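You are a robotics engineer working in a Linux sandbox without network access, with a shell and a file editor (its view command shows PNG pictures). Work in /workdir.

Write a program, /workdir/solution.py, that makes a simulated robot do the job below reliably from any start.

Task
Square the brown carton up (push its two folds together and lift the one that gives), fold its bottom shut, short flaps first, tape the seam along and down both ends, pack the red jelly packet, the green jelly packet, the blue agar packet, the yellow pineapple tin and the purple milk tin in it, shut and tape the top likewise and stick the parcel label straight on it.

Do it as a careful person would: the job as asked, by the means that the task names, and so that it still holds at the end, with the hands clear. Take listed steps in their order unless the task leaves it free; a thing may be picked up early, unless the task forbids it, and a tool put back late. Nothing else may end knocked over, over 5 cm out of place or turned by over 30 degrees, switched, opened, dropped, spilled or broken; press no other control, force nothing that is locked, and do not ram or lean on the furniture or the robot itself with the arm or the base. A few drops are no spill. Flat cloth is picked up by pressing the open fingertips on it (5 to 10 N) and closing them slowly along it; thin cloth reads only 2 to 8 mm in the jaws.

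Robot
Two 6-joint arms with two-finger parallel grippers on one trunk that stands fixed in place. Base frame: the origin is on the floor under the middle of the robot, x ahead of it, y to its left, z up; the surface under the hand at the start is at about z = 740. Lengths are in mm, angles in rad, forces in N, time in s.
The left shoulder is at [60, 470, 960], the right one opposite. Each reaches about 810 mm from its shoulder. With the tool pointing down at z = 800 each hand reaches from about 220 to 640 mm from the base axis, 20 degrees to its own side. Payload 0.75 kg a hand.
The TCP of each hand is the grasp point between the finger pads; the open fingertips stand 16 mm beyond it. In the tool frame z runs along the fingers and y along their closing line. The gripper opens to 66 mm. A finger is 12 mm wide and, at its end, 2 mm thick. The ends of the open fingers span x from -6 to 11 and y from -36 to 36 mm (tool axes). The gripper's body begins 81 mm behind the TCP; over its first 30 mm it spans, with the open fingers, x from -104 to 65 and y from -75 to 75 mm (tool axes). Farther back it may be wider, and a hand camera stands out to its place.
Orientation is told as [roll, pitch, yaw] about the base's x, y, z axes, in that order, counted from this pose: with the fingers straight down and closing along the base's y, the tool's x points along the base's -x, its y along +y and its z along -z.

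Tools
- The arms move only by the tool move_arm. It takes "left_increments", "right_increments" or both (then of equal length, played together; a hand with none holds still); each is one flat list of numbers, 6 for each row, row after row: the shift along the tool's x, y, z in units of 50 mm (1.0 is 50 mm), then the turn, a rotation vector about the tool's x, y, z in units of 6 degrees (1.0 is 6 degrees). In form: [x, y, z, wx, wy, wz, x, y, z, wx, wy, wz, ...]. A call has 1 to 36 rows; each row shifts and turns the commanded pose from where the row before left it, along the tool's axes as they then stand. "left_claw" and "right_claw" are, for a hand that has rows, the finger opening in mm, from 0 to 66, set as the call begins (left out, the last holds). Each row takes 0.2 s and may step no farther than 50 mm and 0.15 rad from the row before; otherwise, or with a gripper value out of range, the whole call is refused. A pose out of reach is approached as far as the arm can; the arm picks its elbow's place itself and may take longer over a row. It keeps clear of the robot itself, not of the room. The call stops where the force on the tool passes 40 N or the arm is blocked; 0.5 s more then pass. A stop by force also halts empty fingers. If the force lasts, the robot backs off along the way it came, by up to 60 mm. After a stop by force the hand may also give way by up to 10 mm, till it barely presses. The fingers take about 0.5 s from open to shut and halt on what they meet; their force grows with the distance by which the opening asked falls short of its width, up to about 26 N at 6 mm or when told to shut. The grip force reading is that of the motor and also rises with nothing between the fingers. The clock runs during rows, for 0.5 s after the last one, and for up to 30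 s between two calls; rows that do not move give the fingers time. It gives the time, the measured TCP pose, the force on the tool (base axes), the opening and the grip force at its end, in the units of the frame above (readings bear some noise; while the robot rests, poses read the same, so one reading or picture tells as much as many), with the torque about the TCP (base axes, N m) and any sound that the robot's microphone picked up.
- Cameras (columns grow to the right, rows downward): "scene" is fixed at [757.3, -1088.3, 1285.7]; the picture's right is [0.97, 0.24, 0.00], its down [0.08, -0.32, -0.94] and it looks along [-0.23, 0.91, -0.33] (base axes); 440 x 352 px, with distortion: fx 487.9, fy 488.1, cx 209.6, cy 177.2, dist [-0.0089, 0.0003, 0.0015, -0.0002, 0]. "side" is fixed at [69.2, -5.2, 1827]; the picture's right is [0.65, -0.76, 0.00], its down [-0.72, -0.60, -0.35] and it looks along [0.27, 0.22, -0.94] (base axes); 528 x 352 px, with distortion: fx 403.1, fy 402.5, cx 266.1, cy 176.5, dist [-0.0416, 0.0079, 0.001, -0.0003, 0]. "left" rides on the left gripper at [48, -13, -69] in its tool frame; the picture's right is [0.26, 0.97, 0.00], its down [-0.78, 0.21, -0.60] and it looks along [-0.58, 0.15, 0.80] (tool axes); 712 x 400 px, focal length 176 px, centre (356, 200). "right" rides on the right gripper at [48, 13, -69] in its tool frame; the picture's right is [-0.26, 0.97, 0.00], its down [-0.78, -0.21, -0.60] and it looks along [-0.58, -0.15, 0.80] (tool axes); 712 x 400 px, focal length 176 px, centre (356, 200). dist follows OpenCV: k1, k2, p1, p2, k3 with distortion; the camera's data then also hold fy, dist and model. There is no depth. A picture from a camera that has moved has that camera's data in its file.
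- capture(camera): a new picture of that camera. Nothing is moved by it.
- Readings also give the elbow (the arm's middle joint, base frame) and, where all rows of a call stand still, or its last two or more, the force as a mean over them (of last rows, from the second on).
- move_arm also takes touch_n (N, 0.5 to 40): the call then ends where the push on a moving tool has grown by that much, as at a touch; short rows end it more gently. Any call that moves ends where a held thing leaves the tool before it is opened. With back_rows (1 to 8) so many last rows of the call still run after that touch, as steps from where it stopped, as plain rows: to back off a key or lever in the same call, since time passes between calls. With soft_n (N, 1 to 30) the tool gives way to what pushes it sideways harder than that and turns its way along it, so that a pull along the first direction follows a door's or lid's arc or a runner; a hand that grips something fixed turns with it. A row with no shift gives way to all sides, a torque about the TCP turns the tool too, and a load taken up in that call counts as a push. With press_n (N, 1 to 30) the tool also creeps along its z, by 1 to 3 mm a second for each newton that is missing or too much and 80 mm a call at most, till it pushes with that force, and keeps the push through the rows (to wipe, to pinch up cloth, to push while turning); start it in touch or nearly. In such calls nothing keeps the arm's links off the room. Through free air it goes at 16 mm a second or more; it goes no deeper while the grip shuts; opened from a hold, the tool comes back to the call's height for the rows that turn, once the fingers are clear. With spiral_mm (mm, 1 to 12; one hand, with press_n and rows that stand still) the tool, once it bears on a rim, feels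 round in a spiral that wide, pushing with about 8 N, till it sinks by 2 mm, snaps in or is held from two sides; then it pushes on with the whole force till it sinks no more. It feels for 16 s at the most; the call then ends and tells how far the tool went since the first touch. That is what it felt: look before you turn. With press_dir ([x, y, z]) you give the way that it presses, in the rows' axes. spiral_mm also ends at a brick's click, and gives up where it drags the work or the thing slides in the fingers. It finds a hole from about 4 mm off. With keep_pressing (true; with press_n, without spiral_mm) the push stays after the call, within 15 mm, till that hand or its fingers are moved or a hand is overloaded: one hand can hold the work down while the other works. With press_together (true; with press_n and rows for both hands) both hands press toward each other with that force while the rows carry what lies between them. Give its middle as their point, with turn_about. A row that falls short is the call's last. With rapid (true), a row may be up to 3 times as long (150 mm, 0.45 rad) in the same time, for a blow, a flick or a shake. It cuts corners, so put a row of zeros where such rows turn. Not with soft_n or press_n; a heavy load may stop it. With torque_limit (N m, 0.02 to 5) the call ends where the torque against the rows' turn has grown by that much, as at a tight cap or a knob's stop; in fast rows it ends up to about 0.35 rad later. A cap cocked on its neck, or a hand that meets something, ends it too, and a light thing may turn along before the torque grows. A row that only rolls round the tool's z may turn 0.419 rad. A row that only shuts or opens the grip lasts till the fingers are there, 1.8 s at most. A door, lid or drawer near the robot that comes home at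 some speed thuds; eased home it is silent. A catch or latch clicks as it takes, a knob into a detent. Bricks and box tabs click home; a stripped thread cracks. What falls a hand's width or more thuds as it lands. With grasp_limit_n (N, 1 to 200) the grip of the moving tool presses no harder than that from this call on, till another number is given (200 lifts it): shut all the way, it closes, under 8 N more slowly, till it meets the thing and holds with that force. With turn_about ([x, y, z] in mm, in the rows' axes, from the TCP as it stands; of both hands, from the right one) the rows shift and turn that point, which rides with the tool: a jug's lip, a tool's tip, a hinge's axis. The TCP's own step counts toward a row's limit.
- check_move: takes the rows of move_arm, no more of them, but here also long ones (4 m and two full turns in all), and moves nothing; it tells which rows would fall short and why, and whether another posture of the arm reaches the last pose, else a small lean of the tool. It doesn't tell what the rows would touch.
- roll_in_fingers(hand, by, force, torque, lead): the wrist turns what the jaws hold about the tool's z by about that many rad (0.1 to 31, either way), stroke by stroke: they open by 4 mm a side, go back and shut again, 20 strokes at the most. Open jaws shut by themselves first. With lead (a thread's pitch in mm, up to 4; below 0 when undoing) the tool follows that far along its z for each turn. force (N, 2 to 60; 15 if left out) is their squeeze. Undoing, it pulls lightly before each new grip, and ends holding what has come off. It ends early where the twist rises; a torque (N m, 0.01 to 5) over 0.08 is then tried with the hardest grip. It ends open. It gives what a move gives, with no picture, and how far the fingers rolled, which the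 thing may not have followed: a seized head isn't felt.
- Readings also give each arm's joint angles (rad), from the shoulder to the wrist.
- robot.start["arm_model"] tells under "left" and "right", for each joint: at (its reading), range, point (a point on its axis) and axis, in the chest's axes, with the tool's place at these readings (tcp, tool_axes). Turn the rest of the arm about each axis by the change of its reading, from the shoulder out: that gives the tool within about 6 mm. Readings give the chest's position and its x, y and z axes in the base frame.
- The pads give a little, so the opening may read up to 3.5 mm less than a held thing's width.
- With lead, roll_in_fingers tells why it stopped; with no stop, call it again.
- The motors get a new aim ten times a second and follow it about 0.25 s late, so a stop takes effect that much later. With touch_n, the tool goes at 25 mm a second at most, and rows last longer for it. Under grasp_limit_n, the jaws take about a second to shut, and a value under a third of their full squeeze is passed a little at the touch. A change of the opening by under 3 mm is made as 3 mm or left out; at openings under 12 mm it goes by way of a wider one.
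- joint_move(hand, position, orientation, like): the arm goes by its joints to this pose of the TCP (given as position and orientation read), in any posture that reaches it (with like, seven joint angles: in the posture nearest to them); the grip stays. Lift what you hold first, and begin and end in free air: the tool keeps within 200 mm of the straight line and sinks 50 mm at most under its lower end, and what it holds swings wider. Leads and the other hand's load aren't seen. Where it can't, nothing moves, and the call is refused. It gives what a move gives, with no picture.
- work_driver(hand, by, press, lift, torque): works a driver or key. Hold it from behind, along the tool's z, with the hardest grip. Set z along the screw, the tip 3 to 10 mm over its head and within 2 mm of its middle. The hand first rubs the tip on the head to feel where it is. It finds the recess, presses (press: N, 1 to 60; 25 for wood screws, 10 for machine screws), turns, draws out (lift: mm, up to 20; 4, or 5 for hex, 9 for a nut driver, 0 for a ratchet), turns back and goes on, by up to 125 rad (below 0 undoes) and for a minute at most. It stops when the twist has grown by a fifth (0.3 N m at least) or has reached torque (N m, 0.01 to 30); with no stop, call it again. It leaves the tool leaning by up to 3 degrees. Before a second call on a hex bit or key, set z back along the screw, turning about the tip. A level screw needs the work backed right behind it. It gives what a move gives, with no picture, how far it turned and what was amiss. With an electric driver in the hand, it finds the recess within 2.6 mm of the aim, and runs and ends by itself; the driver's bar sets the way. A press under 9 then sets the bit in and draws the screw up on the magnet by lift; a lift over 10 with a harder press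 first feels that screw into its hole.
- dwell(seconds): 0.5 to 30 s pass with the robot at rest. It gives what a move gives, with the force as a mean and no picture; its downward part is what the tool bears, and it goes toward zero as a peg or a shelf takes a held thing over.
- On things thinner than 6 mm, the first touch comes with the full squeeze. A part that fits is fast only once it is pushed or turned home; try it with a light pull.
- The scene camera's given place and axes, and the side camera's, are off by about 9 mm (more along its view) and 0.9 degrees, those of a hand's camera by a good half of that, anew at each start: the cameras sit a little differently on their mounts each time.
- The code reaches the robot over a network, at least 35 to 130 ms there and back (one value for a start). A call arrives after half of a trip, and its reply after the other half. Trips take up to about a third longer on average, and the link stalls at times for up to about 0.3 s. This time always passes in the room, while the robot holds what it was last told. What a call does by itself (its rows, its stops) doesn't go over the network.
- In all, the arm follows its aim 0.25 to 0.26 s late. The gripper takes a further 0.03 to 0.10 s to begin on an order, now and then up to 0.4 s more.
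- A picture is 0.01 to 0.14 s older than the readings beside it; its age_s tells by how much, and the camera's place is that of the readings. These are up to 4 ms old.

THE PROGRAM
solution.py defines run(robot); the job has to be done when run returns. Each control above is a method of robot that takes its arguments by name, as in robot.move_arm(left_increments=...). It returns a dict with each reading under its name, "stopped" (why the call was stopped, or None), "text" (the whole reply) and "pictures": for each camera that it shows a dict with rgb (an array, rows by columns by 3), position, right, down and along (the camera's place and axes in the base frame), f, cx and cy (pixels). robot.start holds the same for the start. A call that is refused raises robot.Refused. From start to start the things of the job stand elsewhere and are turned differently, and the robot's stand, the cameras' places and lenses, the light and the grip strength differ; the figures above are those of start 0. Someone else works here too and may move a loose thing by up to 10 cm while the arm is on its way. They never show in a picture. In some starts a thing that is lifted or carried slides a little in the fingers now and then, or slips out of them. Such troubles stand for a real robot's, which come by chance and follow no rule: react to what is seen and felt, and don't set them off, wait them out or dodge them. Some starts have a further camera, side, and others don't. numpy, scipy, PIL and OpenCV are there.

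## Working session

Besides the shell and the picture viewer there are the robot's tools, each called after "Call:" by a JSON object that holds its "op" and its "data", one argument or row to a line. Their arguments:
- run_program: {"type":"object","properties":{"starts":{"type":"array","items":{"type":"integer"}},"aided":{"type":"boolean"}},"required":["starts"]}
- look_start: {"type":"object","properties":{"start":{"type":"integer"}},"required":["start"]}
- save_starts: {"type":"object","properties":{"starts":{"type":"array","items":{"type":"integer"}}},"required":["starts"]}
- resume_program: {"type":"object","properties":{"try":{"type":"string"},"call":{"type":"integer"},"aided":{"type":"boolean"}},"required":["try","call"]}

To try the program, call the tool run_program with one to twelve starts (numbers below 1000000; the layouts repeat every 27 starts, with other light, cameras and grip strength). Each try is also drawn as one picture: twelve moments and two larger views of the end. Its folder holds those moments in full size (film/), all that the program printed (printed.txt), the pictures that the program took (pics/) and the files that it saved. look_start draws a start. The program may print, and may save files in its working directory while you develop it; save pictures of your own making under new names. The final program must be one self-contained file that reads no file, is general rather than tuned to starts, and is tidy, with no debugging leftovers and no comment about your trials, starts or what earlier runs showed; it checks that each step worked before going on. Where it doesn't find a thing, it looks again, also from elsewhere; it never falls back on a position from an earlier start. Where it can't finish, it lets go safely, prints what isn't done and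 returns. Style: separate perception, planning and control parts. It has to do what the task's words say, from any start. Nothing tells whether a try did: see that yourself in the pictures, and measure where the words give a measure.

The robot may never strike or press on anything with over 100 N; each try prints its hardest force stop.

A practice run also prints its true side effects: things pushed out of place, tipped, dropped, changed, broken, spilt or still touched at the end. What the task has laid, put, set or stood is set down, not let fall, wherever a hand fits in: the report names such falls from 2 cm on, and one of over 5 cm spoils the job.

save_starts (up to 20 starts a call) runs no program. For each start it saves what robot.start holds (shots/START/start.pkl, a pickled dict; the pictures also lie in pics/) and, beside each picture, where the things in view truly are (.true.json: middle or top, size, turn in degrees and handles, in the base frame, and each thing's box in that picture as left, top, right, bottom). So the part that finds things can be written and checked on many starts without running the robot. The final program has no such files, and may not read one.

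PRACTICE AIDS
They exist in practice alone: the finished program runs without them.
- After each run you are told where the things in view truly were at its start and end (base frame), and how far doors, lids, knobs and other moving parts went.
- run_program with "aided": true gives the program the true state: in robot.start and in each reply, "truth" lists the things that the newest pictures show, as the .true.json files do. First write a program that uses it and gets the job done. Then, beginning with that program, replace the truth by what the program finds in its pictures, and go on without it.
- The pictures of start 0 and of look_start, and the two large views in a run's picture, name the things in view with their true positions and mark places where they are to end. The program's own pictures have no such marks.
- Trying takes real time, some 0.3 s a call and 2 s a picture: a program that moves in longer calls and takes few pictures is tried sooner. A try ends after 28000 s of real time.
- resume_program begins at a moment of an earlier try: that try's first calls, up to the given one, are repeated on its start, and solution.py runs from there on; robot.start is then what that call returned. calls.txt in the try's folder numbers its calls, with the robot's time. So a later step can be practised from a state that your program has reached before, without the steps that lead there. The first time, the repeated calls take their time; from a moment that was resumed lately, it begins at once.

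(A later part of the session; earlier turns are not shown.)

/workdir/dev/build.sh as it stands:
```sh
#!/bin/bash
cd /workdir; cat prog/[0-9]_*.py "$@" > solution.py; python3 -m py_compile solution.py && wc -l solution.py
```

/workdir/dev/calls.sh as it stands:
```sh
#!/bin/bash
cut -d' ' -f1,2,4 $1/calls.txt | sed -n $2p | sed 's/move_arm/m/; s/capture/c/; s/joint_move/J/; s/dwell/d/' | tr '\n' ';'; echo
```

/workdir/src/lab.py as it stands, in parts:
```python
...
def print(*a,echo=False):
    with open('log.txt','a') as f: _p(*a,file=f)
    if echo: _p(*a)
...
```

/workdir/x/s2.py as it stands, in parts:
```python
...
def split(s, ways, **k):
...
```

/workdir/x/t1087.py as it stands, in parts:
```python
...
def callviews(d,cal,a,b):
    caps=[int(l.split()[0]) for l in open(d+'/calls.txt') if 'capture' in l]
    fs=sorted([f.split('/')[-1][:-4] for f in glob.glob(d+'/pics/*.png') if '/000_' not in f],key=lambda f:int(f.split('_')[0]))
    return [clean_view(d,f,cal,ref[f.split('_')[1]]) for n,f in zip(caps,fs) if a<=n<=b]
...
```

View /workdir/view/m.png

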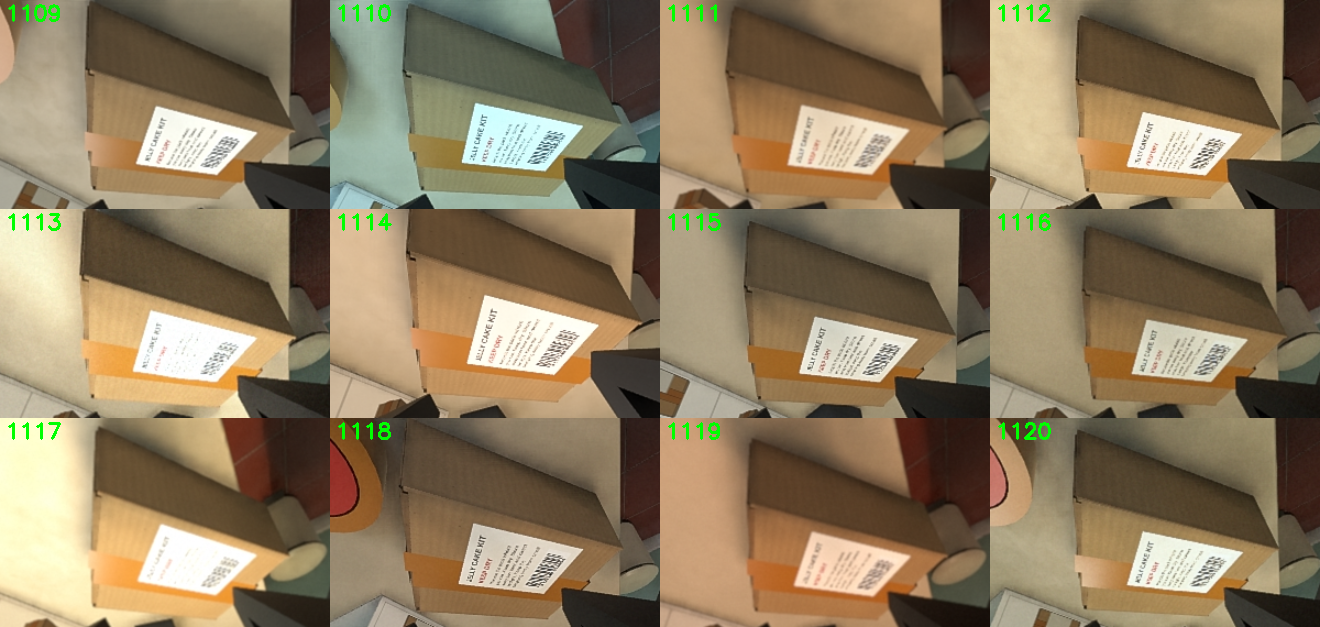

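```bash
cd /workdir && cat > dev/retries.py <<'E'
"""retries.py RUN start:call ...: per retry, the last picture before it and pictures after it."""
import sys,glob,cv2,numpy as np
rows=[]
for item in sys.argv[2:]:
    st,c=item.split(':'); c=int(c); d=f'/workdir/runs/{sys.argv[1]}_start{st}'
    caps=[int(l.split()[0]) for l in open(d+'/calls.txt') if 'capture' in l]
    fs=sorted([f for f in glob.glob(d+'/pics/*.png') if not f.split('/')[-1].startswith('000')],key=lambda f:int(f.split('/')[-1].split('_')[0]))
    k=max(i for i,n in enumerate(caps) if n<c); cam=fs[k].split('_')[-1]
    after=[i for i in range(k+1,len(caps)) if fs[i].endswith(cam)]
    ims=[]
    for i in [k]+[after[j] for j in (1,2,5,7)]:
        im=cv2.resize(cv2.imread(fs[i])[:300,130:580],None,fx=.59,fy=.59,interpolation=cv2.INTER_AREA); cv2.putText(im,f'{st} #{caps[i]}',(5,16),0,0.5,(0,255,0),2); ims.append(im)
    rows.append(np.hstack(ims))
cv2.imwrite('/workdir/view/m.png',np.vstack(rows))
E
python3 dev/retries.py 198 1111:205 1112:234 1116:192 1116:235 1117:205 1120:208 1120:265; dev/calls.sh runs/198_start1116 362,400 | tr ';' ' ' | fold -w 200; echo;  dev/calls.sh runs/198_start1120 336,375 | tr ';' ' ' | fold -w 200
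```

```text
362 818.2 m 363 819.8 m 364 825.5 m 365 829.1 m 366 830.9 m 367 835.3 m 368 837.0 m 369 839.5 m 370 840.9 m 371 842.5 m 372 844.0 J 373 846.2 m 374 847.8 J 375 849.9 m 376 850.0 c 377 851.8 m 378 851.
8 c 379 853.6 m 380 853.7 c 381 856.2 m 382 856.3 c 383 858.1 m 384 858.2 c 385 860.0 m 386 860.0 c 387 873.1 m 388 874.9 m 389 879.3 m 390 883.9 m 391 885.0 m 392 891.1 m 393 893.7 m 394 896.4 m 395 
901.6 m 396 903.0 m 397 904.1 m 398 906.3 m 399 906.4 c 400 910.8 m 

336 720.2 c 337 720.3 c 338 725.8 m 339 725.9 c 340 728.5 m 341 730.4 m 342 734.0 m 343 737.7 m 344 739.1 m 345 740.6 m 346 741.9 J 347 743.9 m 348 745.0 J 349 747.1 m 350 747.2 c 351 749.0 m 352 749.
0 c 353 750.8 m 354 750.8 c 355 753.4 m 356 753.4 c 357 755.2 m 358 755.3 c 359 757.0 m 360 757.1 c 361 767.3 m 362 769.1 m 363 772.7 m 364 777.2 m 365 778.4 m 366 781.0 m 367 782.3 m 368 785.3 m 369 
790.0 m 370 791.4 m 371 792.6 m 372 794.7 m 373 794.8 c 374 797.1 m 375 798.9 m 
```

View /workdir/view/m.png

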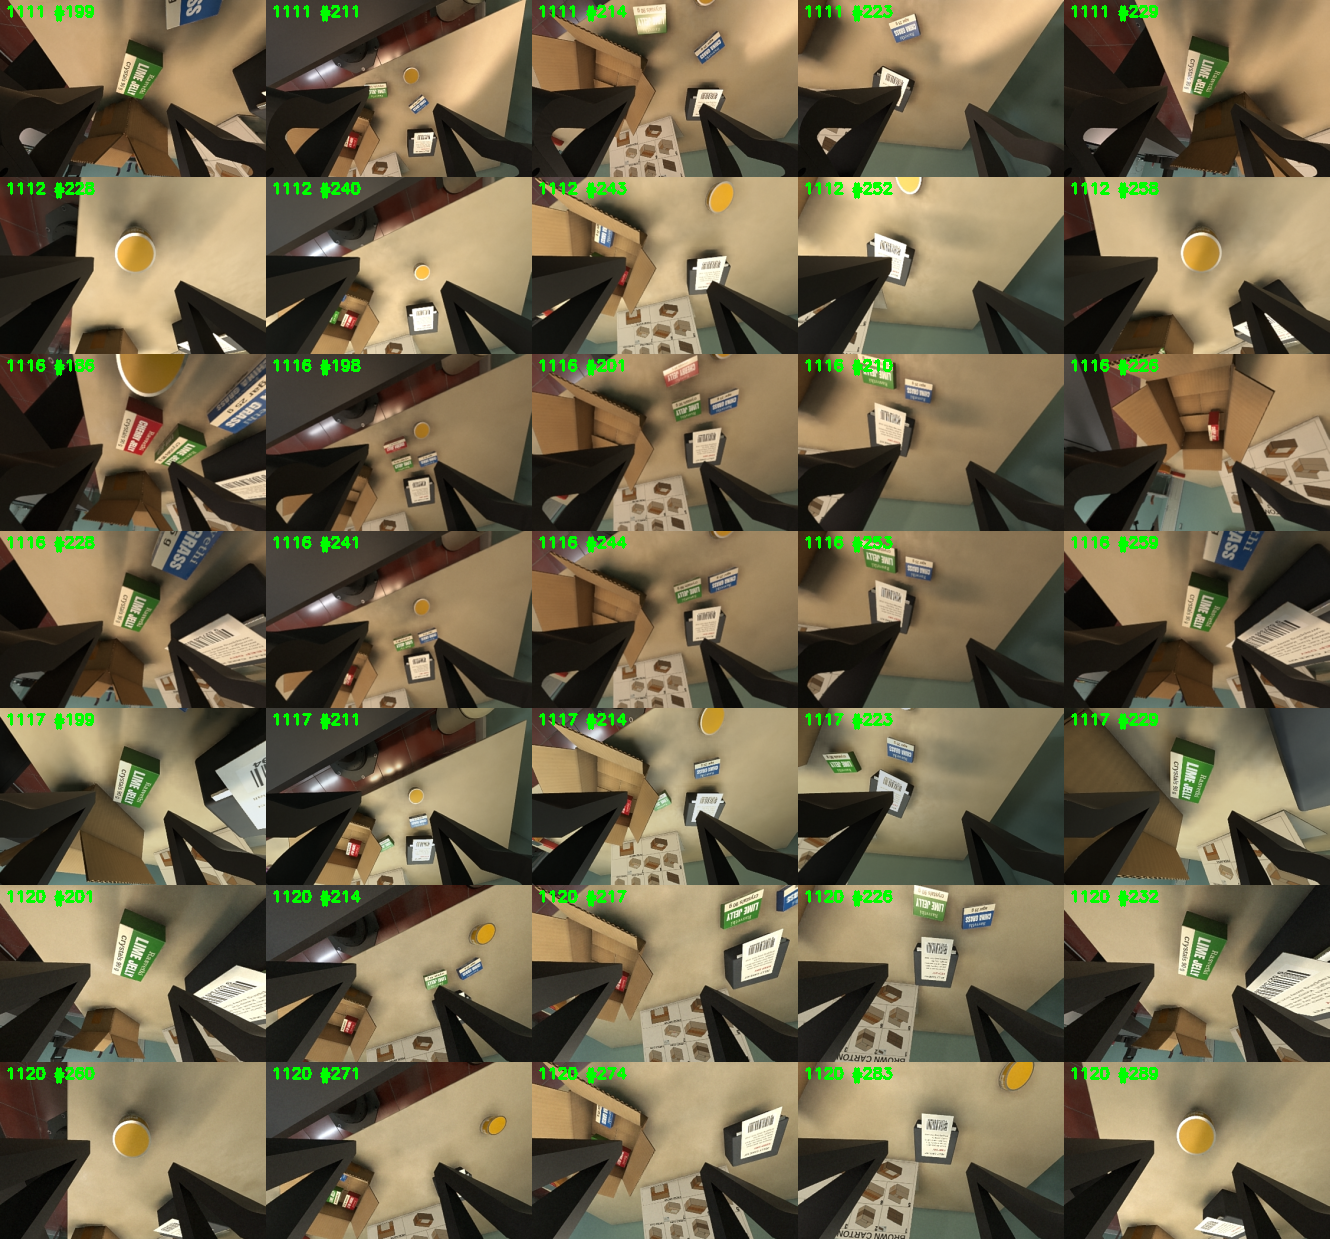

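```bash
cd /workdir && cat > solution.py <<'E'
def run(robot):
    r = robot.start
    print({k: r.get(k) for k in ('time', 'left_position', 'left_finger_gap', 'right_position', 'right_finger_gap', 'stopped', 'heard')})
    robot.capture(camera='scene')
E
```

```text
(no output)
```

Call:
{"op": "resume_program", "data": {
  "try": "198_start1116",
  "call": 369
}}

```text
start 1116: the program ran to its end; ended at 840 s after 1 calls; force stops 0; side effects: none; picture: runs/199_start1116/film.png
truly, at the start (base frame, mm): brown carton middle [444.0, 38.0, 742.0], turned -95.0 degrees; red jelly packet middle [331.0, 286.0, 755.0], turned -94.0 degrees; brown carton inside top [404.0, 41.0, 818.0], turned -95.0 degrees; green jelly packet middle [411.0, 271.0, 755.0], turned -94.0 degrees; blue agar packet middle [436.0, 370.0, 752.0], turned -93.0 degrees; yellow pineapple tin middle [321.0, 373.0, 758.0], turned -80.0 degrees; purple milk tin middle [376.0, -450.0, 757.0], turned -90.0 degrees; parcel label middle [526.0, 297.0, 815.0], turned -101.0 degrees; label feeder middle [552.0, 292.0, 777.0], turned -101.0 degrees; brown carton back bottom flap middle [348.0, -105.0, 751.0], turned to 0.0 degrees (shut 90.0, open 0.0); brown carton front bottom flap middle [360.0, 44.0, 742.0], turned to 0.0 degrees (shut 90.0, open 0.0); brown carton left bottom flap middle [367.0, 74.0, 748.0], turned to 0.0 degrees (shut 90.0, open 0.0); brown carton right bottom flap middle [350.0, -135.0, 744.0], turned to -0.0 degrees (shut 90.0, open 0.0); brown carton back wall middle [432.0, -112.0, 751.0], turned to 178.0 degrees (shut 90.0, open 0.0); brown carton left wall middle [446.0, 68.0, 748.0], turned to 2.0 degrees (shut 90.0, open 0.0); brown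 carton right wall middle [430.0, -142.0, 744.0], turned to 2.0 degrees (shut 90.0, open 0.0)
truly, at the end (base frame, mm): brown carton middle [446.0, 77.0, 787.0], turned -49.0 degrees; red jelly packet middle [464.0, 8.0, 772.0], turned -51.0 degrees; brown carton inside top [389.0, 26.0, 748.0], turned -49.0 degrees; green jelly packet middle [402.0, -49.0, 762.0], turned -56.0 degrees; blue agar packet middle [329.0, 49.0, 759.0], turned -51.0 degrees; yellow pineapple tin middle [374.0, 101.0, 765.0], turned -52.0 degrees; purple milk tin middle [403.0, 43.0, 761.0], turned -78.0 degrees; parcel label middle [526.0, 297.0, 815.0], turned -101.0 degrees; brown carton left top flap middle [347.0, 76.0, 829.0], turned to 90.0 degrees (shut 90.0, open 0.0); brown carton front top flap middle [418.0, 51.0, 833.0], turned to 90.3 degrees (shut 90.0, open 0.0); brown carton back top flap middle [364.0, -4.0, 833.0], turned to 90.3 degrees (shut 90.0, open 0.0); brown carton left wall middle [320.0, 104.0, 787.0], turned to 87.5 degrees (shut 90.0, open 0.0); brown carton right top flap middle [435.0, -29.0, 829.0], turned to 90.0 degrees (shut 90.0, open 0.0); brown carton back wall middle [335.0, -29.0, 787.0], turned to 92.5 degrees (shut 90.0, open 0.0); brown carton left bottom flap middle [347.0, 76.0, 745.0], turned to 89.8 degrees (shut 90.0, open 0.0); brown carton front bottom flap middle [418.0, 51.0, 742.0], turned to 90.1 degrees (shut 90.0, open 0.0)
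truly, parts that move: brown carton back bottom flap turns from 90 (shut) to 0 (open) degrees: 0 at the start, -0.2 to 90.6 on the way, 90.1 at the end; brown carton front bottom flap turns from 90 (shut) to 0 (open) degrees: 0 at the start, 0 to 90.5 on the way, 90.1 at the end; brown carton left bottom flap turns from 90 (shut) to 0 (open) degrees: 0 at the start, -1.1 to 172 on the way, 89.8 at the end; brown carton right bottom flap turns from 90 (shut) to 0 (open) degrees: -0 at the start, -1.4 to 172 on the way, 89.8 at the end; brown carton back wall turns from 90 (shut) to 0 (open) degrees: 178 at the start, 45 to 178 on the way, 92.5 at the end; brown carton left wall turns from 90 (shut) to 0 (open) degrees: 2 at the start, 2 to 135 on the way, 87.5 at the end; brown carton right wall turns from 90 (shut) to 0 (open) degrees: 2 at the start, 2 to 135 on the way, 87.5 at the end; brown carton back top flap turns from 90 (shut) to 0 (open) degrees: 0 at the start, -79.2 to 90.3 on the way, 90.3 at the end
{'time': 839.5, 'left_position': [361.2, 55.8, 907.7], 'left_finger_gap': 65.8, 'right_position': [416.8, -581.2, 993.4], 'right_finger_gap': 0.0, 'stopped': 'stopped in row 5 (right hand): the held thing left the tool; the commanded pose is now the measured one', 'heard': None}
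```

Call:
{"op": "resume_program", "data": {
  "try": "198_start1120",
  "call": 343
}}

```text
start 1120: the program ran to its end; ended at 738 s after 1 calls; force stops 0; side effects: none; picture: runs/200_start1120/film.png
truly, at the start (base frame, mm): brown carton middle [436.0, 137.0, 742.0], turned -117.0 degrees; red jelly packet middle [330.0, 400.0, 755.0], turned -103.0 degrees; brown carton inside top [401.0, 155.0, 818.0], turned -117.0 degrees; green jelly packet middle [414.0, 395.0, 755.0], turned -94.0 degrees; blue agar packet middle [437.0, 513.0, 752.0], turned -77.0 degrees; yellow pineapple tin middle [344.0, 551.0, 758.0], turned -109.0 degrees; purple milk tin middle [359.0, -288.0, 757.0], turned -69.0 degrees; parcel label middle [538.0, 421.0, 815.0], turned -88.0 degrees; brown carton back bottom flap middle [294.0, 41.0, 751.0], turned to 0.0 degrees (shut 90.0, open 0.0); brown carton right bottom flap middle [284.0, 12.0, 744.0], turned to -0.0 degrees (shut 90.0, open 0.0); brown carton back wall middle [369.0, 3.0, 751.0], turned to 178.0 degrees (shut 90.0, open 0.0); brown carton back top flap middle [444.0, -35.0, 751.0], turned to 0.0 degrees (shut 90.0, open 0.0); brown carton front bottom flap middle [361.0, 174.0, 742.0], turned to 0.0 degrees (shut 90.0, open 0.0); brown carton left bottom flap middle [378.0, 200.0, 748.0], turned to 0.0 degrees (shut 90.0, open 0.0); brown carton left wall middle [450.0, 164.0, 748.0], turned to 2.0 degrees (shut 90.0, open 0.0); red tape gun middle [457.0, -167.0, 769.0], turned 7.0 degrees
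truly, at the end (base frame, mm): brown carton middle [459.0, 69.0, 787.0], turned -52.0 degrees; red jelly packet middle [467.0, -2.0, 762.0], turned -52.0 degrees; brown carton inside top [399.0, 22.0, 748.0], turned -52.0 degrees; green jelly packet middle [411.0, -48.0, 762.0], turned 129.0 degrees; blue agar packet middle [335.0, 52.0, 759.0], turned -53.0 degrees; yellow pineapple tin middle [392.0, 100.0, 765.0], turned -90.0 degrees; purple milk tin middle [413.0, 36.0, 761.0], turned -103.0 degrees; parcel label middle [538.0, 421.0, 815.0], turned -88.0 degrees; red tape gun middle [518.0, -470.0, 767.0], turned -180.0 degrees; brown carton left top flap middle [360.0, 74.0, 830.0], turned to 88.8 degrees (shut 90.0, open 0.0); brown carton front top flap middle [435.0, 50.0, 856.0], turned to 52.9 degrees (shut 90.0, open 0.0); brown carton back top flap middle [366.0, -12.0, 857.0], turned to 51.7 degrees (shut 90.0, open 0.0); brown carton left wall middle [335.0, 103.0, 787.0], turned to 87.4 degrees (shut 90.0, open 0.0); brown carton right top flap middle [442.0, -36.0, 830.0], turned to 88.7 degrees (shut 90.0, open 0.0); brown carton left bottom flap middle [360.0, 74.0, 745.0], turned to 89.8 degrees (shut 90.0, open 0.0); brown carton back wall middle [343.0, -31.0, 787.0], turned to 92.6 degrees (shut 90.0, open 0.0)
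truly, parts that move: brown carton back bottom flap turns from 90 (shut) to 0 (open) degrees: 0 at the start, 0 to 90.5 on the way, 90.1 at the end; brown carton right bottom flap turns from 90 (shut) to 0 (open) degrees: -0 at the start, -2.1 to 172 on the way, 89.8 at the end; brown carton back wall turns from 90 (shut) to 0 (open) degrees: 178 at the start, 45 to 178 on the way, 92.6 at the end; brown carton back top flap turns from 90 (shut) to 0 (open) degrees: 0 at the start, -79.2 to 90.3 on the way, 51.7 at the end; brown carton front bottom flap turns from 90 (shut) to 0 (open) degrees: 0 at the start, 0 to 90.4 on the way, 90.1 at the end; brown carton left bottom flap turns from 90 (shut) to 0 (open) degrees: 0 at the start, -1.8 to 172 on the way, 89.8 at the end; brown carton left wall turns from 90 (shut) to 0 (open) degrees: 2 at the start, 2 to 135 on the way, 87.4 at the end; brown carton left top flap turns from 90 (shut) to 0 (open) degrees: 0 at the start, -73.7 to 113.6 on the way, 88.8 at the end
{'time': 737.7, 'left_position': [358.0, 136.6, 996.5], 'left_finger_gap': 65.9, 'right_position': [470.3, -436.6, 915.9], 'right_finger_gap': 0.0, 'stopped': 'stopped in row 12 (right hand): the held thing left the tool; the commanded pose is now the measured one', 'heard': None}
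```

Call:
{"op": "resume_program", "data": {
  "try": "198_start1111",
  "call": 202
}}

```text
start 1111: the program ran to its end; ended at 489 s after 1 calls; force stops 0; side effects: none; picture: runs/201_start1111/film.png
truly, at the start (base frame, mm): brown carton middle [482.0, -19.0, 742.0], turned -80.0 degrees; red jelly packet middle [306.0, 181.0, 755.0], turned -79.0 degrees; brown carton inside top [443.0, -26.0, 818.0], turned -80.0 degrees; green jelly packet middle [397.0, 225.0, 755.0], turned -103.0 degrees; blue agar packet middle [428.0, 332.0, 752.0], turned -68.0 degrees; yellow pineapple tin middle [312.0, 337.0, 758.0], turned -91.0 degrees; purple milk tin middle [370.0, -501.0, 757.0], turned -76.0 degrees; parcel label middle [577.0, 294.0, 815.0], turned -110.0 degrees; brown carton left bottom flap middle [398.0, -3.0, 748.0], turned to 0.0 degrees (shut 90.0, open 0.0); brown carton front bottom flap middle [399.0, -33.0, 742.0], turned to 0.0 degrees (shut 90.0, open 0.0); brown carton back bottom flap middle [424.0, -181.0, 751.0], turned to 0.0 degrees (shut 90.0, open 0.0); brown carton left wall middle [477.0, 11.0, 748.0], turned to 2.0 degrees (shut 90.0, open 0.0); brown carton right bottom flap middle [433.0, -210.0, 744.0], turned to -0.0 degrees (shut 90.0, open 0.0); brown carton back wall middle [507.0, -167.0, 751.0], turned to 178.0 degrees (shut 90.0, open 0.0); brown carton left top flap middle [556.0, 24.0, 748.0], turned to 0.0 degrees (shut 90.0, open 0.0); brown carton front top flap middle [564.0, -5.0, 742.0], turned to 0.0 degrees (shut 90.0, open 0.0)
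truly, at the end (base frame, mm): brown carton middle [463.0, 71.0, 787.0], turned -48.0 degrees; red jelly packet middle [472.0, -4.0, 767.0], turned -45.0 degrees; brown carton inside top [405.0, 20.0, 748.0], turned -48.0 degrees; green jelly packet middle [314.0, 205.0, 755.0], turned -108.0 degrees; blue agar packet middle [428.0, 332.0, 752.0], turned -68.0 degrees; yellow pineapple tin middle [312.0, 337.0, 758.0], turned -91.0 degrees; purple milk tin middle [370.0, -501.0, 757.0], turned -76.0 degrees; parcel label middle [577.0, 294.0, 815.0], turned -110.0 degrees; brown carton left wall middle [336.0, 97.0, 787.0], turned to 87.4 degrees (shut 90.0, open 0.0); brown carton left bottom flap middle [363.0, 70.0, 750.0], turned to 95.9 degrees (shut 90.0, open 0.0); brown carton left top flap middle [320.0, 114.0, 859.0], turned to -38.4 degrees (shut 90.0, open 0.0); brown carton front bottom flap middle [434.0, 45.0, 742.0], turned to 90.4 degrees (shut 90.0, open 0.0); brown carton front top flap middle [480.0, 86.0, 864.0], turned to -36.8 degrees (shut 90.0, open 0.0); label feeder middle [602.0, 286.0, 777.0], turned -110.0 degrees; brown carton back bottom flap middle [381.0, -11.0, 742.0], turned to 90.3 degrees (shut 90.0, open 0.0); brown carton back wall middle [352.0, -36.0, 787.0], turned to 92.6 degrees (shut 90.0, open 0.0)
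truly, parts that move: brown carton left bottom flap turns from 90 (shut) to 0 (open) degrees: 0 at the start, -0.6 to 172 on the way, 95.9 at the end; brown carton front bottom flap turns from 90 (shut) to 0 (open) degrees: 0 at the start, 0 to 90.5 on the way, 90.4 at the end; brown carton back bottom flap turns from 90 (shut) to 0 (open) degrees: 0 at the start, 0 to 90.6 on the way, 90.3 at the end; brown carton left wall turns from 90 (shut) to 0 (open) degrees: 2 at the start, 2 to 135 on the way, 87.4 at the end; brown carton right bottom flap turns from 90 (shut) to 0 (open) degrees: -0 at the start, -1.1 to 172 on the way, 96.2 at the end; brown carton back wall turns from 90 (shut) to 0 (open) degrees: 178 at the start, 45 to 178 on the way, 92.6 at the end; brown carton left top flap turns from 90 (shut) to 0 (open) degrees: 0 at the start, -76.1 to 0.7 on the way, -38.4 at the end; brown carton front top flap turns from 90 (shut) to 0 (open) degrees: 0 at the start, -73 to 8.1 on the way, -36.8 at the end
{'time': 488.5, 'left_position': [401.9, 222.2, 774.6], 'left_finger_gap': 0.0, 'right_position': [380.8, -215.7, 1078.5], 'right_finger_gap': 65.8, 'stopped': None, 'heard': None}
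```

Call:
{"op": "resume_program", "data": {
  "try": "198_start1116",
  "call": 232
}}

```text
start 1116: the program ran to its end; ended at 527 s after 1 calls; force stops 0; side effects: none; picture: runs/202_start1116/film.png
truly, at the start (base frame, mm): brown carton middle [444.0, 38.0, 742.0], turned -95.0 degrees; red jelly packet middle [331.0, 286.0, 755.0], turned -94.0 degrees; brown carton inside top [404.0, 41.0, 818.0], turned -95.0 degrees; green jelly packet middle [411.0, 271.0, 755.0], turned -94.0 degrees; blue agar packet middle [436.0, 370.0, 752.0], turned -93.0 degrees; yellow pineapple tin middle [321.0, 373.0, 758.0], turned -80.0 degrees; purple milk tin middle [376.0, -450.0, 757.0], turned -90.0 degrees; parcel label middle [526.0, 297.0, 815.0], turned -101.0 degrees; label feeder middle [552.0, 292.0, 777.0], turned -101.0 degrees; brown carton back bottom flap middle [348.0, -105.0, 751.0], turned to 0.0 degrees (shut 90.0, open 0.0); brown carton front bottom flap middle [360.0, 44.0, 742.0], turned to 0.0 degrees (shut 90.0, open 0.0); brown carton left bottom flap middle [367.0, 74.0, 748.0], turned to 0.0 degrees (shut 90.0, open 0.0); brown carton right bottom flap middle [350.0, -135.0, 744.0], turned to -0.0 degrees (shut 90.0, open 0.0); brown carton back wall middle [432.0, -112.0, 751.0], turned to 178.0 degrees (shut 90.0, open 0.0); brown carton left wall middle [446.0, 68.0, 748.0], turned to 2.0 degrees (shut 90.0, open 0.0); brown carton right wall middle [430.0, -142.0, 744.0], turned to 2.0 degrees (shut 90.0, open 0.0)
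truly, at the end (base frame, mm): brown carton middle [460.0, 64.0, 787.0], turned -50.0 degrees; red jelly packet middle [474.0, -7.0, 777.0], turned -48.0 degrees; brown carton inside top [402.0, 15.0, 748.0], turned -50.0 degrees; green jelly packet middle [425.0, 272.0, 755.0], turned -94.0 degrees; blue agar packet middle [436.0, 370.0, 752.0], turned -93.0 degrees; yellow pineapple tin middle [321.0, 373.0, 758.0], turned -80.0 degrees; purple milk tin middle [376.0, -450.0, 757.0], turned -90.0 degrees; parcel label middle [526.0, 297.0, 815.0], turned -101.0 degrees; label feeder middle [552.0, 292.0, 777.0], turned -101.0 degrees; brown carton left top flap middle [319.0, 111.0, 860.0], turned to -37.0 degrees (shut 90.0, open 0.0); brown carton front top flap middle [478.0, 79.0, 864.0], turned to -36.8 degrees (shut 90.0, open 0.0); brown carton left wall middle [335.0, 94.0, 787.0], turned to 87.4 degrees (shut 90.0, open 0.0); brown carton back top flap middle [328.0, -56.0, 862.0], turned to -40.5 degrees (shut 90.0, open 0.0); brown carton right top flap middle [489.0, -87.0, 859.0], turned to -38.8 degrees (shut 90.0, open 0.0); brown carton left bottom flap middle [361.0, 66.0, 750.0], turned to 97.1 degrees (shut 90.0, open 0.0); brown carton front bottom flap middle [431.0, 40.0, 742.0], turned to 90.4 degrees (shut 90.0, open 0.0)
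truly, parts that move: brown carton back bottom flap turns from 90 (shut) to 0 (open) degrees: 0 at the start, -0.2 to 90.6 on the way, 90.3 at the end; brown carton front bottom flap turns from 90 (shut) to 0 (open) degrees: 0 at the start, 0 to 90.5 on the way, 90.4 at the end; brown carton left bottom flap turns from 90 (shut) to 0 (open) degrees: 0 at the start, -1.1 to 172 on the way, 97.1 at the end; brown carton right bottom flap turns from 90 (shut) to 0 (open) degrees: -0 at the start, -1.4 to 172 on the way, 95.5 at the end; brown carton back wall turns from 90 (shut) to 0 (open) degrees: 178 at the start, 45 to 178 on the way, 92.6 at the end; brown carton left wall turns from 90 (shut) to 0 (open) degrees: 2 at the start, 2 to 135 on the way, 87.4 at the end; brown carton right wall turns from 90 (shut) to 0 (open) degrees: 2 at the start, 2 to 135 on the way, 87.4 at the end; brown carton back top flap turns from 90 (shut) to 0 (open) degrees: 0 at the start, -79.2 to 2.2 on the way, -40.5 at the end
{'time': 526.6, 'left_position': [397.3, 299.6, 897.1], 'left_finger_gap': 28.0, 'right_position': [380.4, -224.9, 1081.8], 'right_finger_gap': 66.1, 'stopped': 'stopped in row 7 (left hand): the held thing left the tool; the commanded pose is now the measured one', 'heard': None}
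```

```bash
cd /workdir && dev/build.sh && cmp solution.py x/final_v10.py && echo clean
```

```text
2659 solution.py
clean
```

Call:
{"op": "run_program", "data": {
  "starts": [1121,1122,1123,1124,1125,1126,1127,1128,1129,1130,1131,1132]
}}

```text
start 1121: the program ran to its end; ended at 929 s after 390 calls; force stops 0; side effects: none; picture: runs/203_start1121/film.png
truly, at the start (base frame, mm): brown carton middle [503.0, 132.0, 742.0], turned -97.0 degrees; red jelly packet middle [356.0, 375.0, 755.0], turned -89.0 degrees; brown carton inside top [464.0, 136.0, 818.0], turned -97.0 degrees; green jelly packet middle [440.0, 334.0, 755.0], turned -95.0 degrees; blue agar packet middle [464.0, 470.0, 752.0], turned -95.0 degrees; yellow pineapple tin middle [394.0, 461.0, 758.0], turned -103.0 degrees; purple milk tin middle [453.0, -332.0, 757.0], turned -107.0 degrees; parcel label middle [626.0, 399.0, 815.0], turned -99.0 degrees; brown carton back bottom flap middle [403.0, -7.0, 751.0], turned to 0.0 degrees (shut 90.0, open 0.0); brown carton right bottom flap middle [403.0, -38.0, 744.0], turned to -0.0 degrees (shut 90.0, open 0.0); brown carton back wall middle [486.0, -17.0, 751.0], turned to 178.0 degrees (shut 90.0, open 0.0); brown carton front bottom flap middle [420.0, 141.0, 742.0], turned to 0.0 degrees (shut 90.0, open 0.0); brown carton left bottom flap middle [427.0, 171.0, 748.0], turned to 0.0 degrees (shut 90.0, open 0.0); brown carton back top flap middle [569.0, -27.0, 751.0], turned to 0.0 degrees (shut 90.0, open 0.0); red tape gun middle [510.0, -215.0, 769.0], turned 10.0 degrees; brown carton left wall middle [507.0, 162.0, 748.0], turned to 2.0 degrees (shut 90.0, open 0.0)
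truly, at the end (base frame, mm): brown carton middle [444.0, 78.0, 787.0], turned -51.0 degrees; red jelly packet middle [451.0, 6.0, 762.0], turned -52.0 degrees; brown carton inside top [385.0, 30.0, 748.0], turned -51.0 degrees; green jelly packet middle [393.0, -40.0, 762.0], turned -52.0 degrees; blue agar packet middle [324.0, 61.0, 759.0], turned -51.0 degrees; yellow pineapple tin middle [374.0, 106.0, 765.0], turned -79.0 degrees; purple milk tin middle [399.0, 46.0, 762.0], turned -98.0 degrees; parcel label middle [363.0, 11.0, 835.0], turned -141.0 degrees; red tape gun middle [496.0, -219.0, 769.0], turned 10.0 degrees; label feeder middle [652.0, 395.0, 777.0], turned -99.0 degrees; brown carton left top flap middle [344.0, 81.0, 829.0], turned to 90.0 degrees (shut 90.0, open 0.0); brown carton left wall middle [319.0, 110.0, 787.0], turned to 87.4 degrees (shut 90.0, open 0.0); brown carton front top flap middle [414.0, 54.0, 833.0], turned to 90.3 degrees (shut 90.0, open 0.0); brown carton right top flap middle [429.0, -27.0, 829.0], turned to 90.0 degrees (shut 90.0, open 0.0); brown carton right wall middle [454.0, -56.0, 787.0], turned to 87.4 degrees (shut 90.0, open 0.0); brown carton left bottom flap middle [344.0, 81.0, 745.0], turned to 89.7 degrees (shut 90.0, open 0.0)
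truly, parts that move: brown carton back bottom flap turns from 90 (shut) to 0 (open) degrees: 0 at the start, -1.5 to 90.5 on the way, 90 at the end; brown carton right bottom flap turns from 90 (shut) to 0 (open) degrees: -0 at the start, -1.3 to 172 on the way, 89.7 at the end; brown carton back wall turns from 90 (shut) to 0 (open) degrees: 178 at the start, 45 to 178 on the way, 92.6 at the end; brown carton front bottom flap turns from 90 (shut) to 0 (open) degrees: 0 at the start, -1.4 to 90.5 on the way, 90.1 at the end; brown carton left bottom flap turns from 90 (shut) to 0 (open) degrees: 0 at the start, -1.5 to 172 on the way, 89.7 at the end; brown carton back top flap turns from 90 (shut) to 0 (open) degrees: 0 at the start, -79.8 to 90.3 on the way, 90.3 at the end; brown carton left wall turns from 90 (shut) to 0 (open) degrees: 2 at the start, 2 to 135 on the way, 87.4 at the end; brown carton left top flap turns from 90 (shut) to 0 (open) degrees: 0 at the start, -72.6 to 112.8 on the way, 90 at the end
The box is packed, taped and labelled.

start 1122: the program ran to its end; ended at 932 s after 392 calls; force stops 0; side effects: none; picture: runs/203_start1122/film.png
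truly, at the start (base frame, mm): brown carton middle [445.0, 183.0, 742.0], turned -124.0 degrees; red jelly packet middle [324.0, 436.0, 755.0], turned -102.0 degrees; brown carton inside top [412.0, 205.0, 818.0], turned -124.0 degrees; green jelly packet middle [408.0, 388.0, 755.0], turned -86.0 degrees; blue agar packet middle [427.0, 555.0, 752.0], turned -81.0 degrees; yellow pineapple tin middle [338.0, 532.0, 758.0], turned -67.0 degrees; purple milk tin middle [359.0, -303.0, 757.0], turned -93.0 degrees; parcel label middle [524.0, 481.0, 815.0], turned -108.0 degrees; brown carton right bottom flap middle [278.0, 79.0, 744.0], turned to -0.0 degrees (shut 90.0, open 0.0); brown carton back bottom flap middle [291.0, 106.0, 751.0], turned to 0.0 degrees (shut 90.0, open 0.0); brown carton back wall middle [361.0, 59.0, 751.0], turned to 178.0 degrees (shut 90.0, open 0.0); brown carton back top flap middle [430.0, 12.0, 751.0], turned to 0.0 degrees (shut 90.0, open 0.0); brown carton front bottom flap middle [376.0, 230.0, 742.0], turned to 0.0 degrees (shut 90.0, open 0.0); brown carton left bottom flap middle [396.0, 253.0, 748.0], turned to 0.0 degrees (shut 90.0, open 0.0); red tape gun middle [460.0, -165.0, 769.0], turned 10.0 degrees; brown carton left wall middle [462.0, 208.0, 748.0], turned to 2.0 degrees (shut 90.0, open 0.0)
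truly, at the end (base frame, mm): brown carton middle [450.0, 71.0, 787.0], turned -51.0 degrees; red jelly packet middle [457.0, -2.0, 762.0], turned -53.0 degrees; green jelly packet middle [398.0, -49.0, 762.0], turned -52.0 degrees; blue agar packet middle [327.0, 51.0, 759.0], turned -51.0 degrees; yellow pineapple tin middle [380.0, 102.0, 765.0], turned -42.0 degrees; purple milk tin middle [408.0, 41.0, 760.0], turned -80.0 degrees; parcel label middle [370.0, 2.0, 835.0], turned -140.0 degrees; label feeder middle [549.0, 473.0, 777.0], turned -108.0 degrees; red tape gun middle [442.0, -182.0, 769.0], turned 10.0 degrees; brown carton left top flap middle [351.0, 74.0, 829.0], turned to 90.0 degrees (shut 90.0, open 0.0); brown carton left wall middle [325.0, 103.0, 787.0], turned to 87.4 degrees (shut 90.0, open 0.0); brown carton front top flap middle [421.0, 47.0, 833.0], turned to 90.3 degrees (shut 90.0, open 0.0); brown carton right top flap middle [435.0, -34.0, 829.0], turned to 90.0 degrees (shut 90.0, open 0.0); brown carton right wall middle [460.0, -63.0, 787.0], turned to 87.4 degrees (shut 90.0, open 0.0); brown carton left bottom flap middle [351.0, 74.0, 745.0], turned to 89.7 degrees (shut 90.0, open 0.0); brown carton back top flap middle [365.0, -7.0, 833.0], turned to 90.3 degrees (shut 90.0, open 0.0)
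truly, parts that move: brown carton right bottom flap turns from 90 (shut) to 0 (open) degrees: -0 at the start, -0.8 to 172 on the way, 89.7 at the end; brown carton back bottom flap turns from 90 (shut) to 0 (open) degrees: 0 at the start, -0.3 to 90.6 on the way, 90 at the end; brown carton back wall turns from 90 (shut) to 0 (open) degrees: 178 at the start, 45 to 178 on the way, 92.6 at the end; brown carton back top flap turns from 90 (shut) to 0 (open) degrees: 0 at the start, -80.9 to 90.3 on the way, 90.3 at the end; brown carton front bottom flap turns from 90 (shut) to 0 (open) degrees: 0 at the start, -0.1 to 90.5 on the way, 90.1 at the end; brown carton left bottom flap turns from 90 (shut) to 0 (open) degrees: 0 at the start, -1.5 to 172 on the way, 89.7 at the end; brown carton left wall turns from 90 (shut) to 0 (open) degrees: 2 at the start, 2 to 135 on the way, 87.4 at the end; brown carton left top flap turns from 90 (shut) to 0 (open) degrees: 0 at the start, -72.1 to 111.3 on the way, 90 at the end
The box is packed, taped and labelled.

start 1123: the program ran to its end; ended at 883 s after 368 calls; force stops 0; side effects: none; picture: runs/203_start1123/film.png
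truly, at the start (base frame, mm): brown carton middle [457.0, 63.0, 742.0], turned -92.0 degrees; red jelly packet middle [325.0, 286.0, 755.0], turned -85.0 degrees; brown carton inside top [418.0, 64.0, 818.0], turned -92.0 degrees; green jelly packet middle [406.0, 285.0, 755.0], turned -99.0 degrees; blue agar packet middle [421.0, 435.0, 752.0], turned -120.0 degrees; yellow pineapple tin middle [304.0, 443.0, 758.0], turned -89.0 degrees; purple milk tin middle [347.0, -398.0, 757.0], turned -109.0 degrees; parcel label middle [537.0, 374.0, 815.0], turned -75.0 degrees; brown carton back bottom flap middle [369.0, -85.0, 751.0], turned to 0.0 degrees (shut 90.0, open 0.0); brown carton back wall middle [452.0, -87.0, 751.0], turned to 178.0 degrees (shut 90.0, open 0.0); brown carton front bottom flap middle [373.0, 65.0, 742.0], turned to 0.0 degrees (shut 90.0, open 0.0); brown carton left bottom flap middle [378.0, 95.0, 748.0], turned to 0.0 degrees (shut 90.0, open 0.0); brown carton left wall middle [458.0, 93.0, 748.0], turned to 2.0 degrees (shut 90.0, open 0.0); brown carton back top flap middle [536.0, -90.0, 751.0], turned to 0.0 degrees (shut 90.0, open 0.0); brown carton front top flap middle [541.0, 60.0, 742.0], turned to 0.0 degrees (shut 90.0, open 0.0); label feeder middle [562.0, 381.0, 777.0], turned -75.0 degrees
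truly, at the end (base frame, mm): brown carton middle [445.0, 58.0, 787.0], turned -51.0 degrees; red jelly packet middle [454.0, -16.0, 762.0], turned -51.0 degrees; brown carton inside top [386.0, 10.0, 748.0], turned -51.0 degrees; blue agar packet middle [318.0, 37.0, 759.0], turned -49.0 degrees; yellow pineapple tin middle [372.0, 81.0, 765.0], turned -58.0 degrees; parcel label middle [367.0, -9.0, 835.0], turned -140.0 degrees; red tape gun middle [442.0, -268.0, 769.0], turned 11.0 degrees; label feeder middle [562.0, 381.0, 777.0], turned -75.0 degrees; brown carton left top flap middle [345.0, 61.0, 829.0], turned to 90.0 degrees (shut 90.0, open 0.0); brown carton right top flap middle [430.0, -47.0, 829.0], turned to 90.0 degrees (shut 90.0, open 0.0); brown carton left wall middle [320.0, 90.0, 787.0], turned to 87.4 degrees (shut 90.0, open 0.0); brown carton right wall middle [456.0, -75.0, 787.0], turned to 87.4 degrees (shut 90.0, open 0.0); brown carton front top flap middle [415.0, 34.0, 833.0], turned to 90.3 degrees (shut 90.0, open 0.0); brown carton back top flap middle [360.0, -20.0, 833.0], turned to 90.3 degrees (shut 90.0, open 0.0); brown carton back wall middle [330.0, -44.0, 787.0], turned to 92.6 degrees (shut 90.0, open 0.0)
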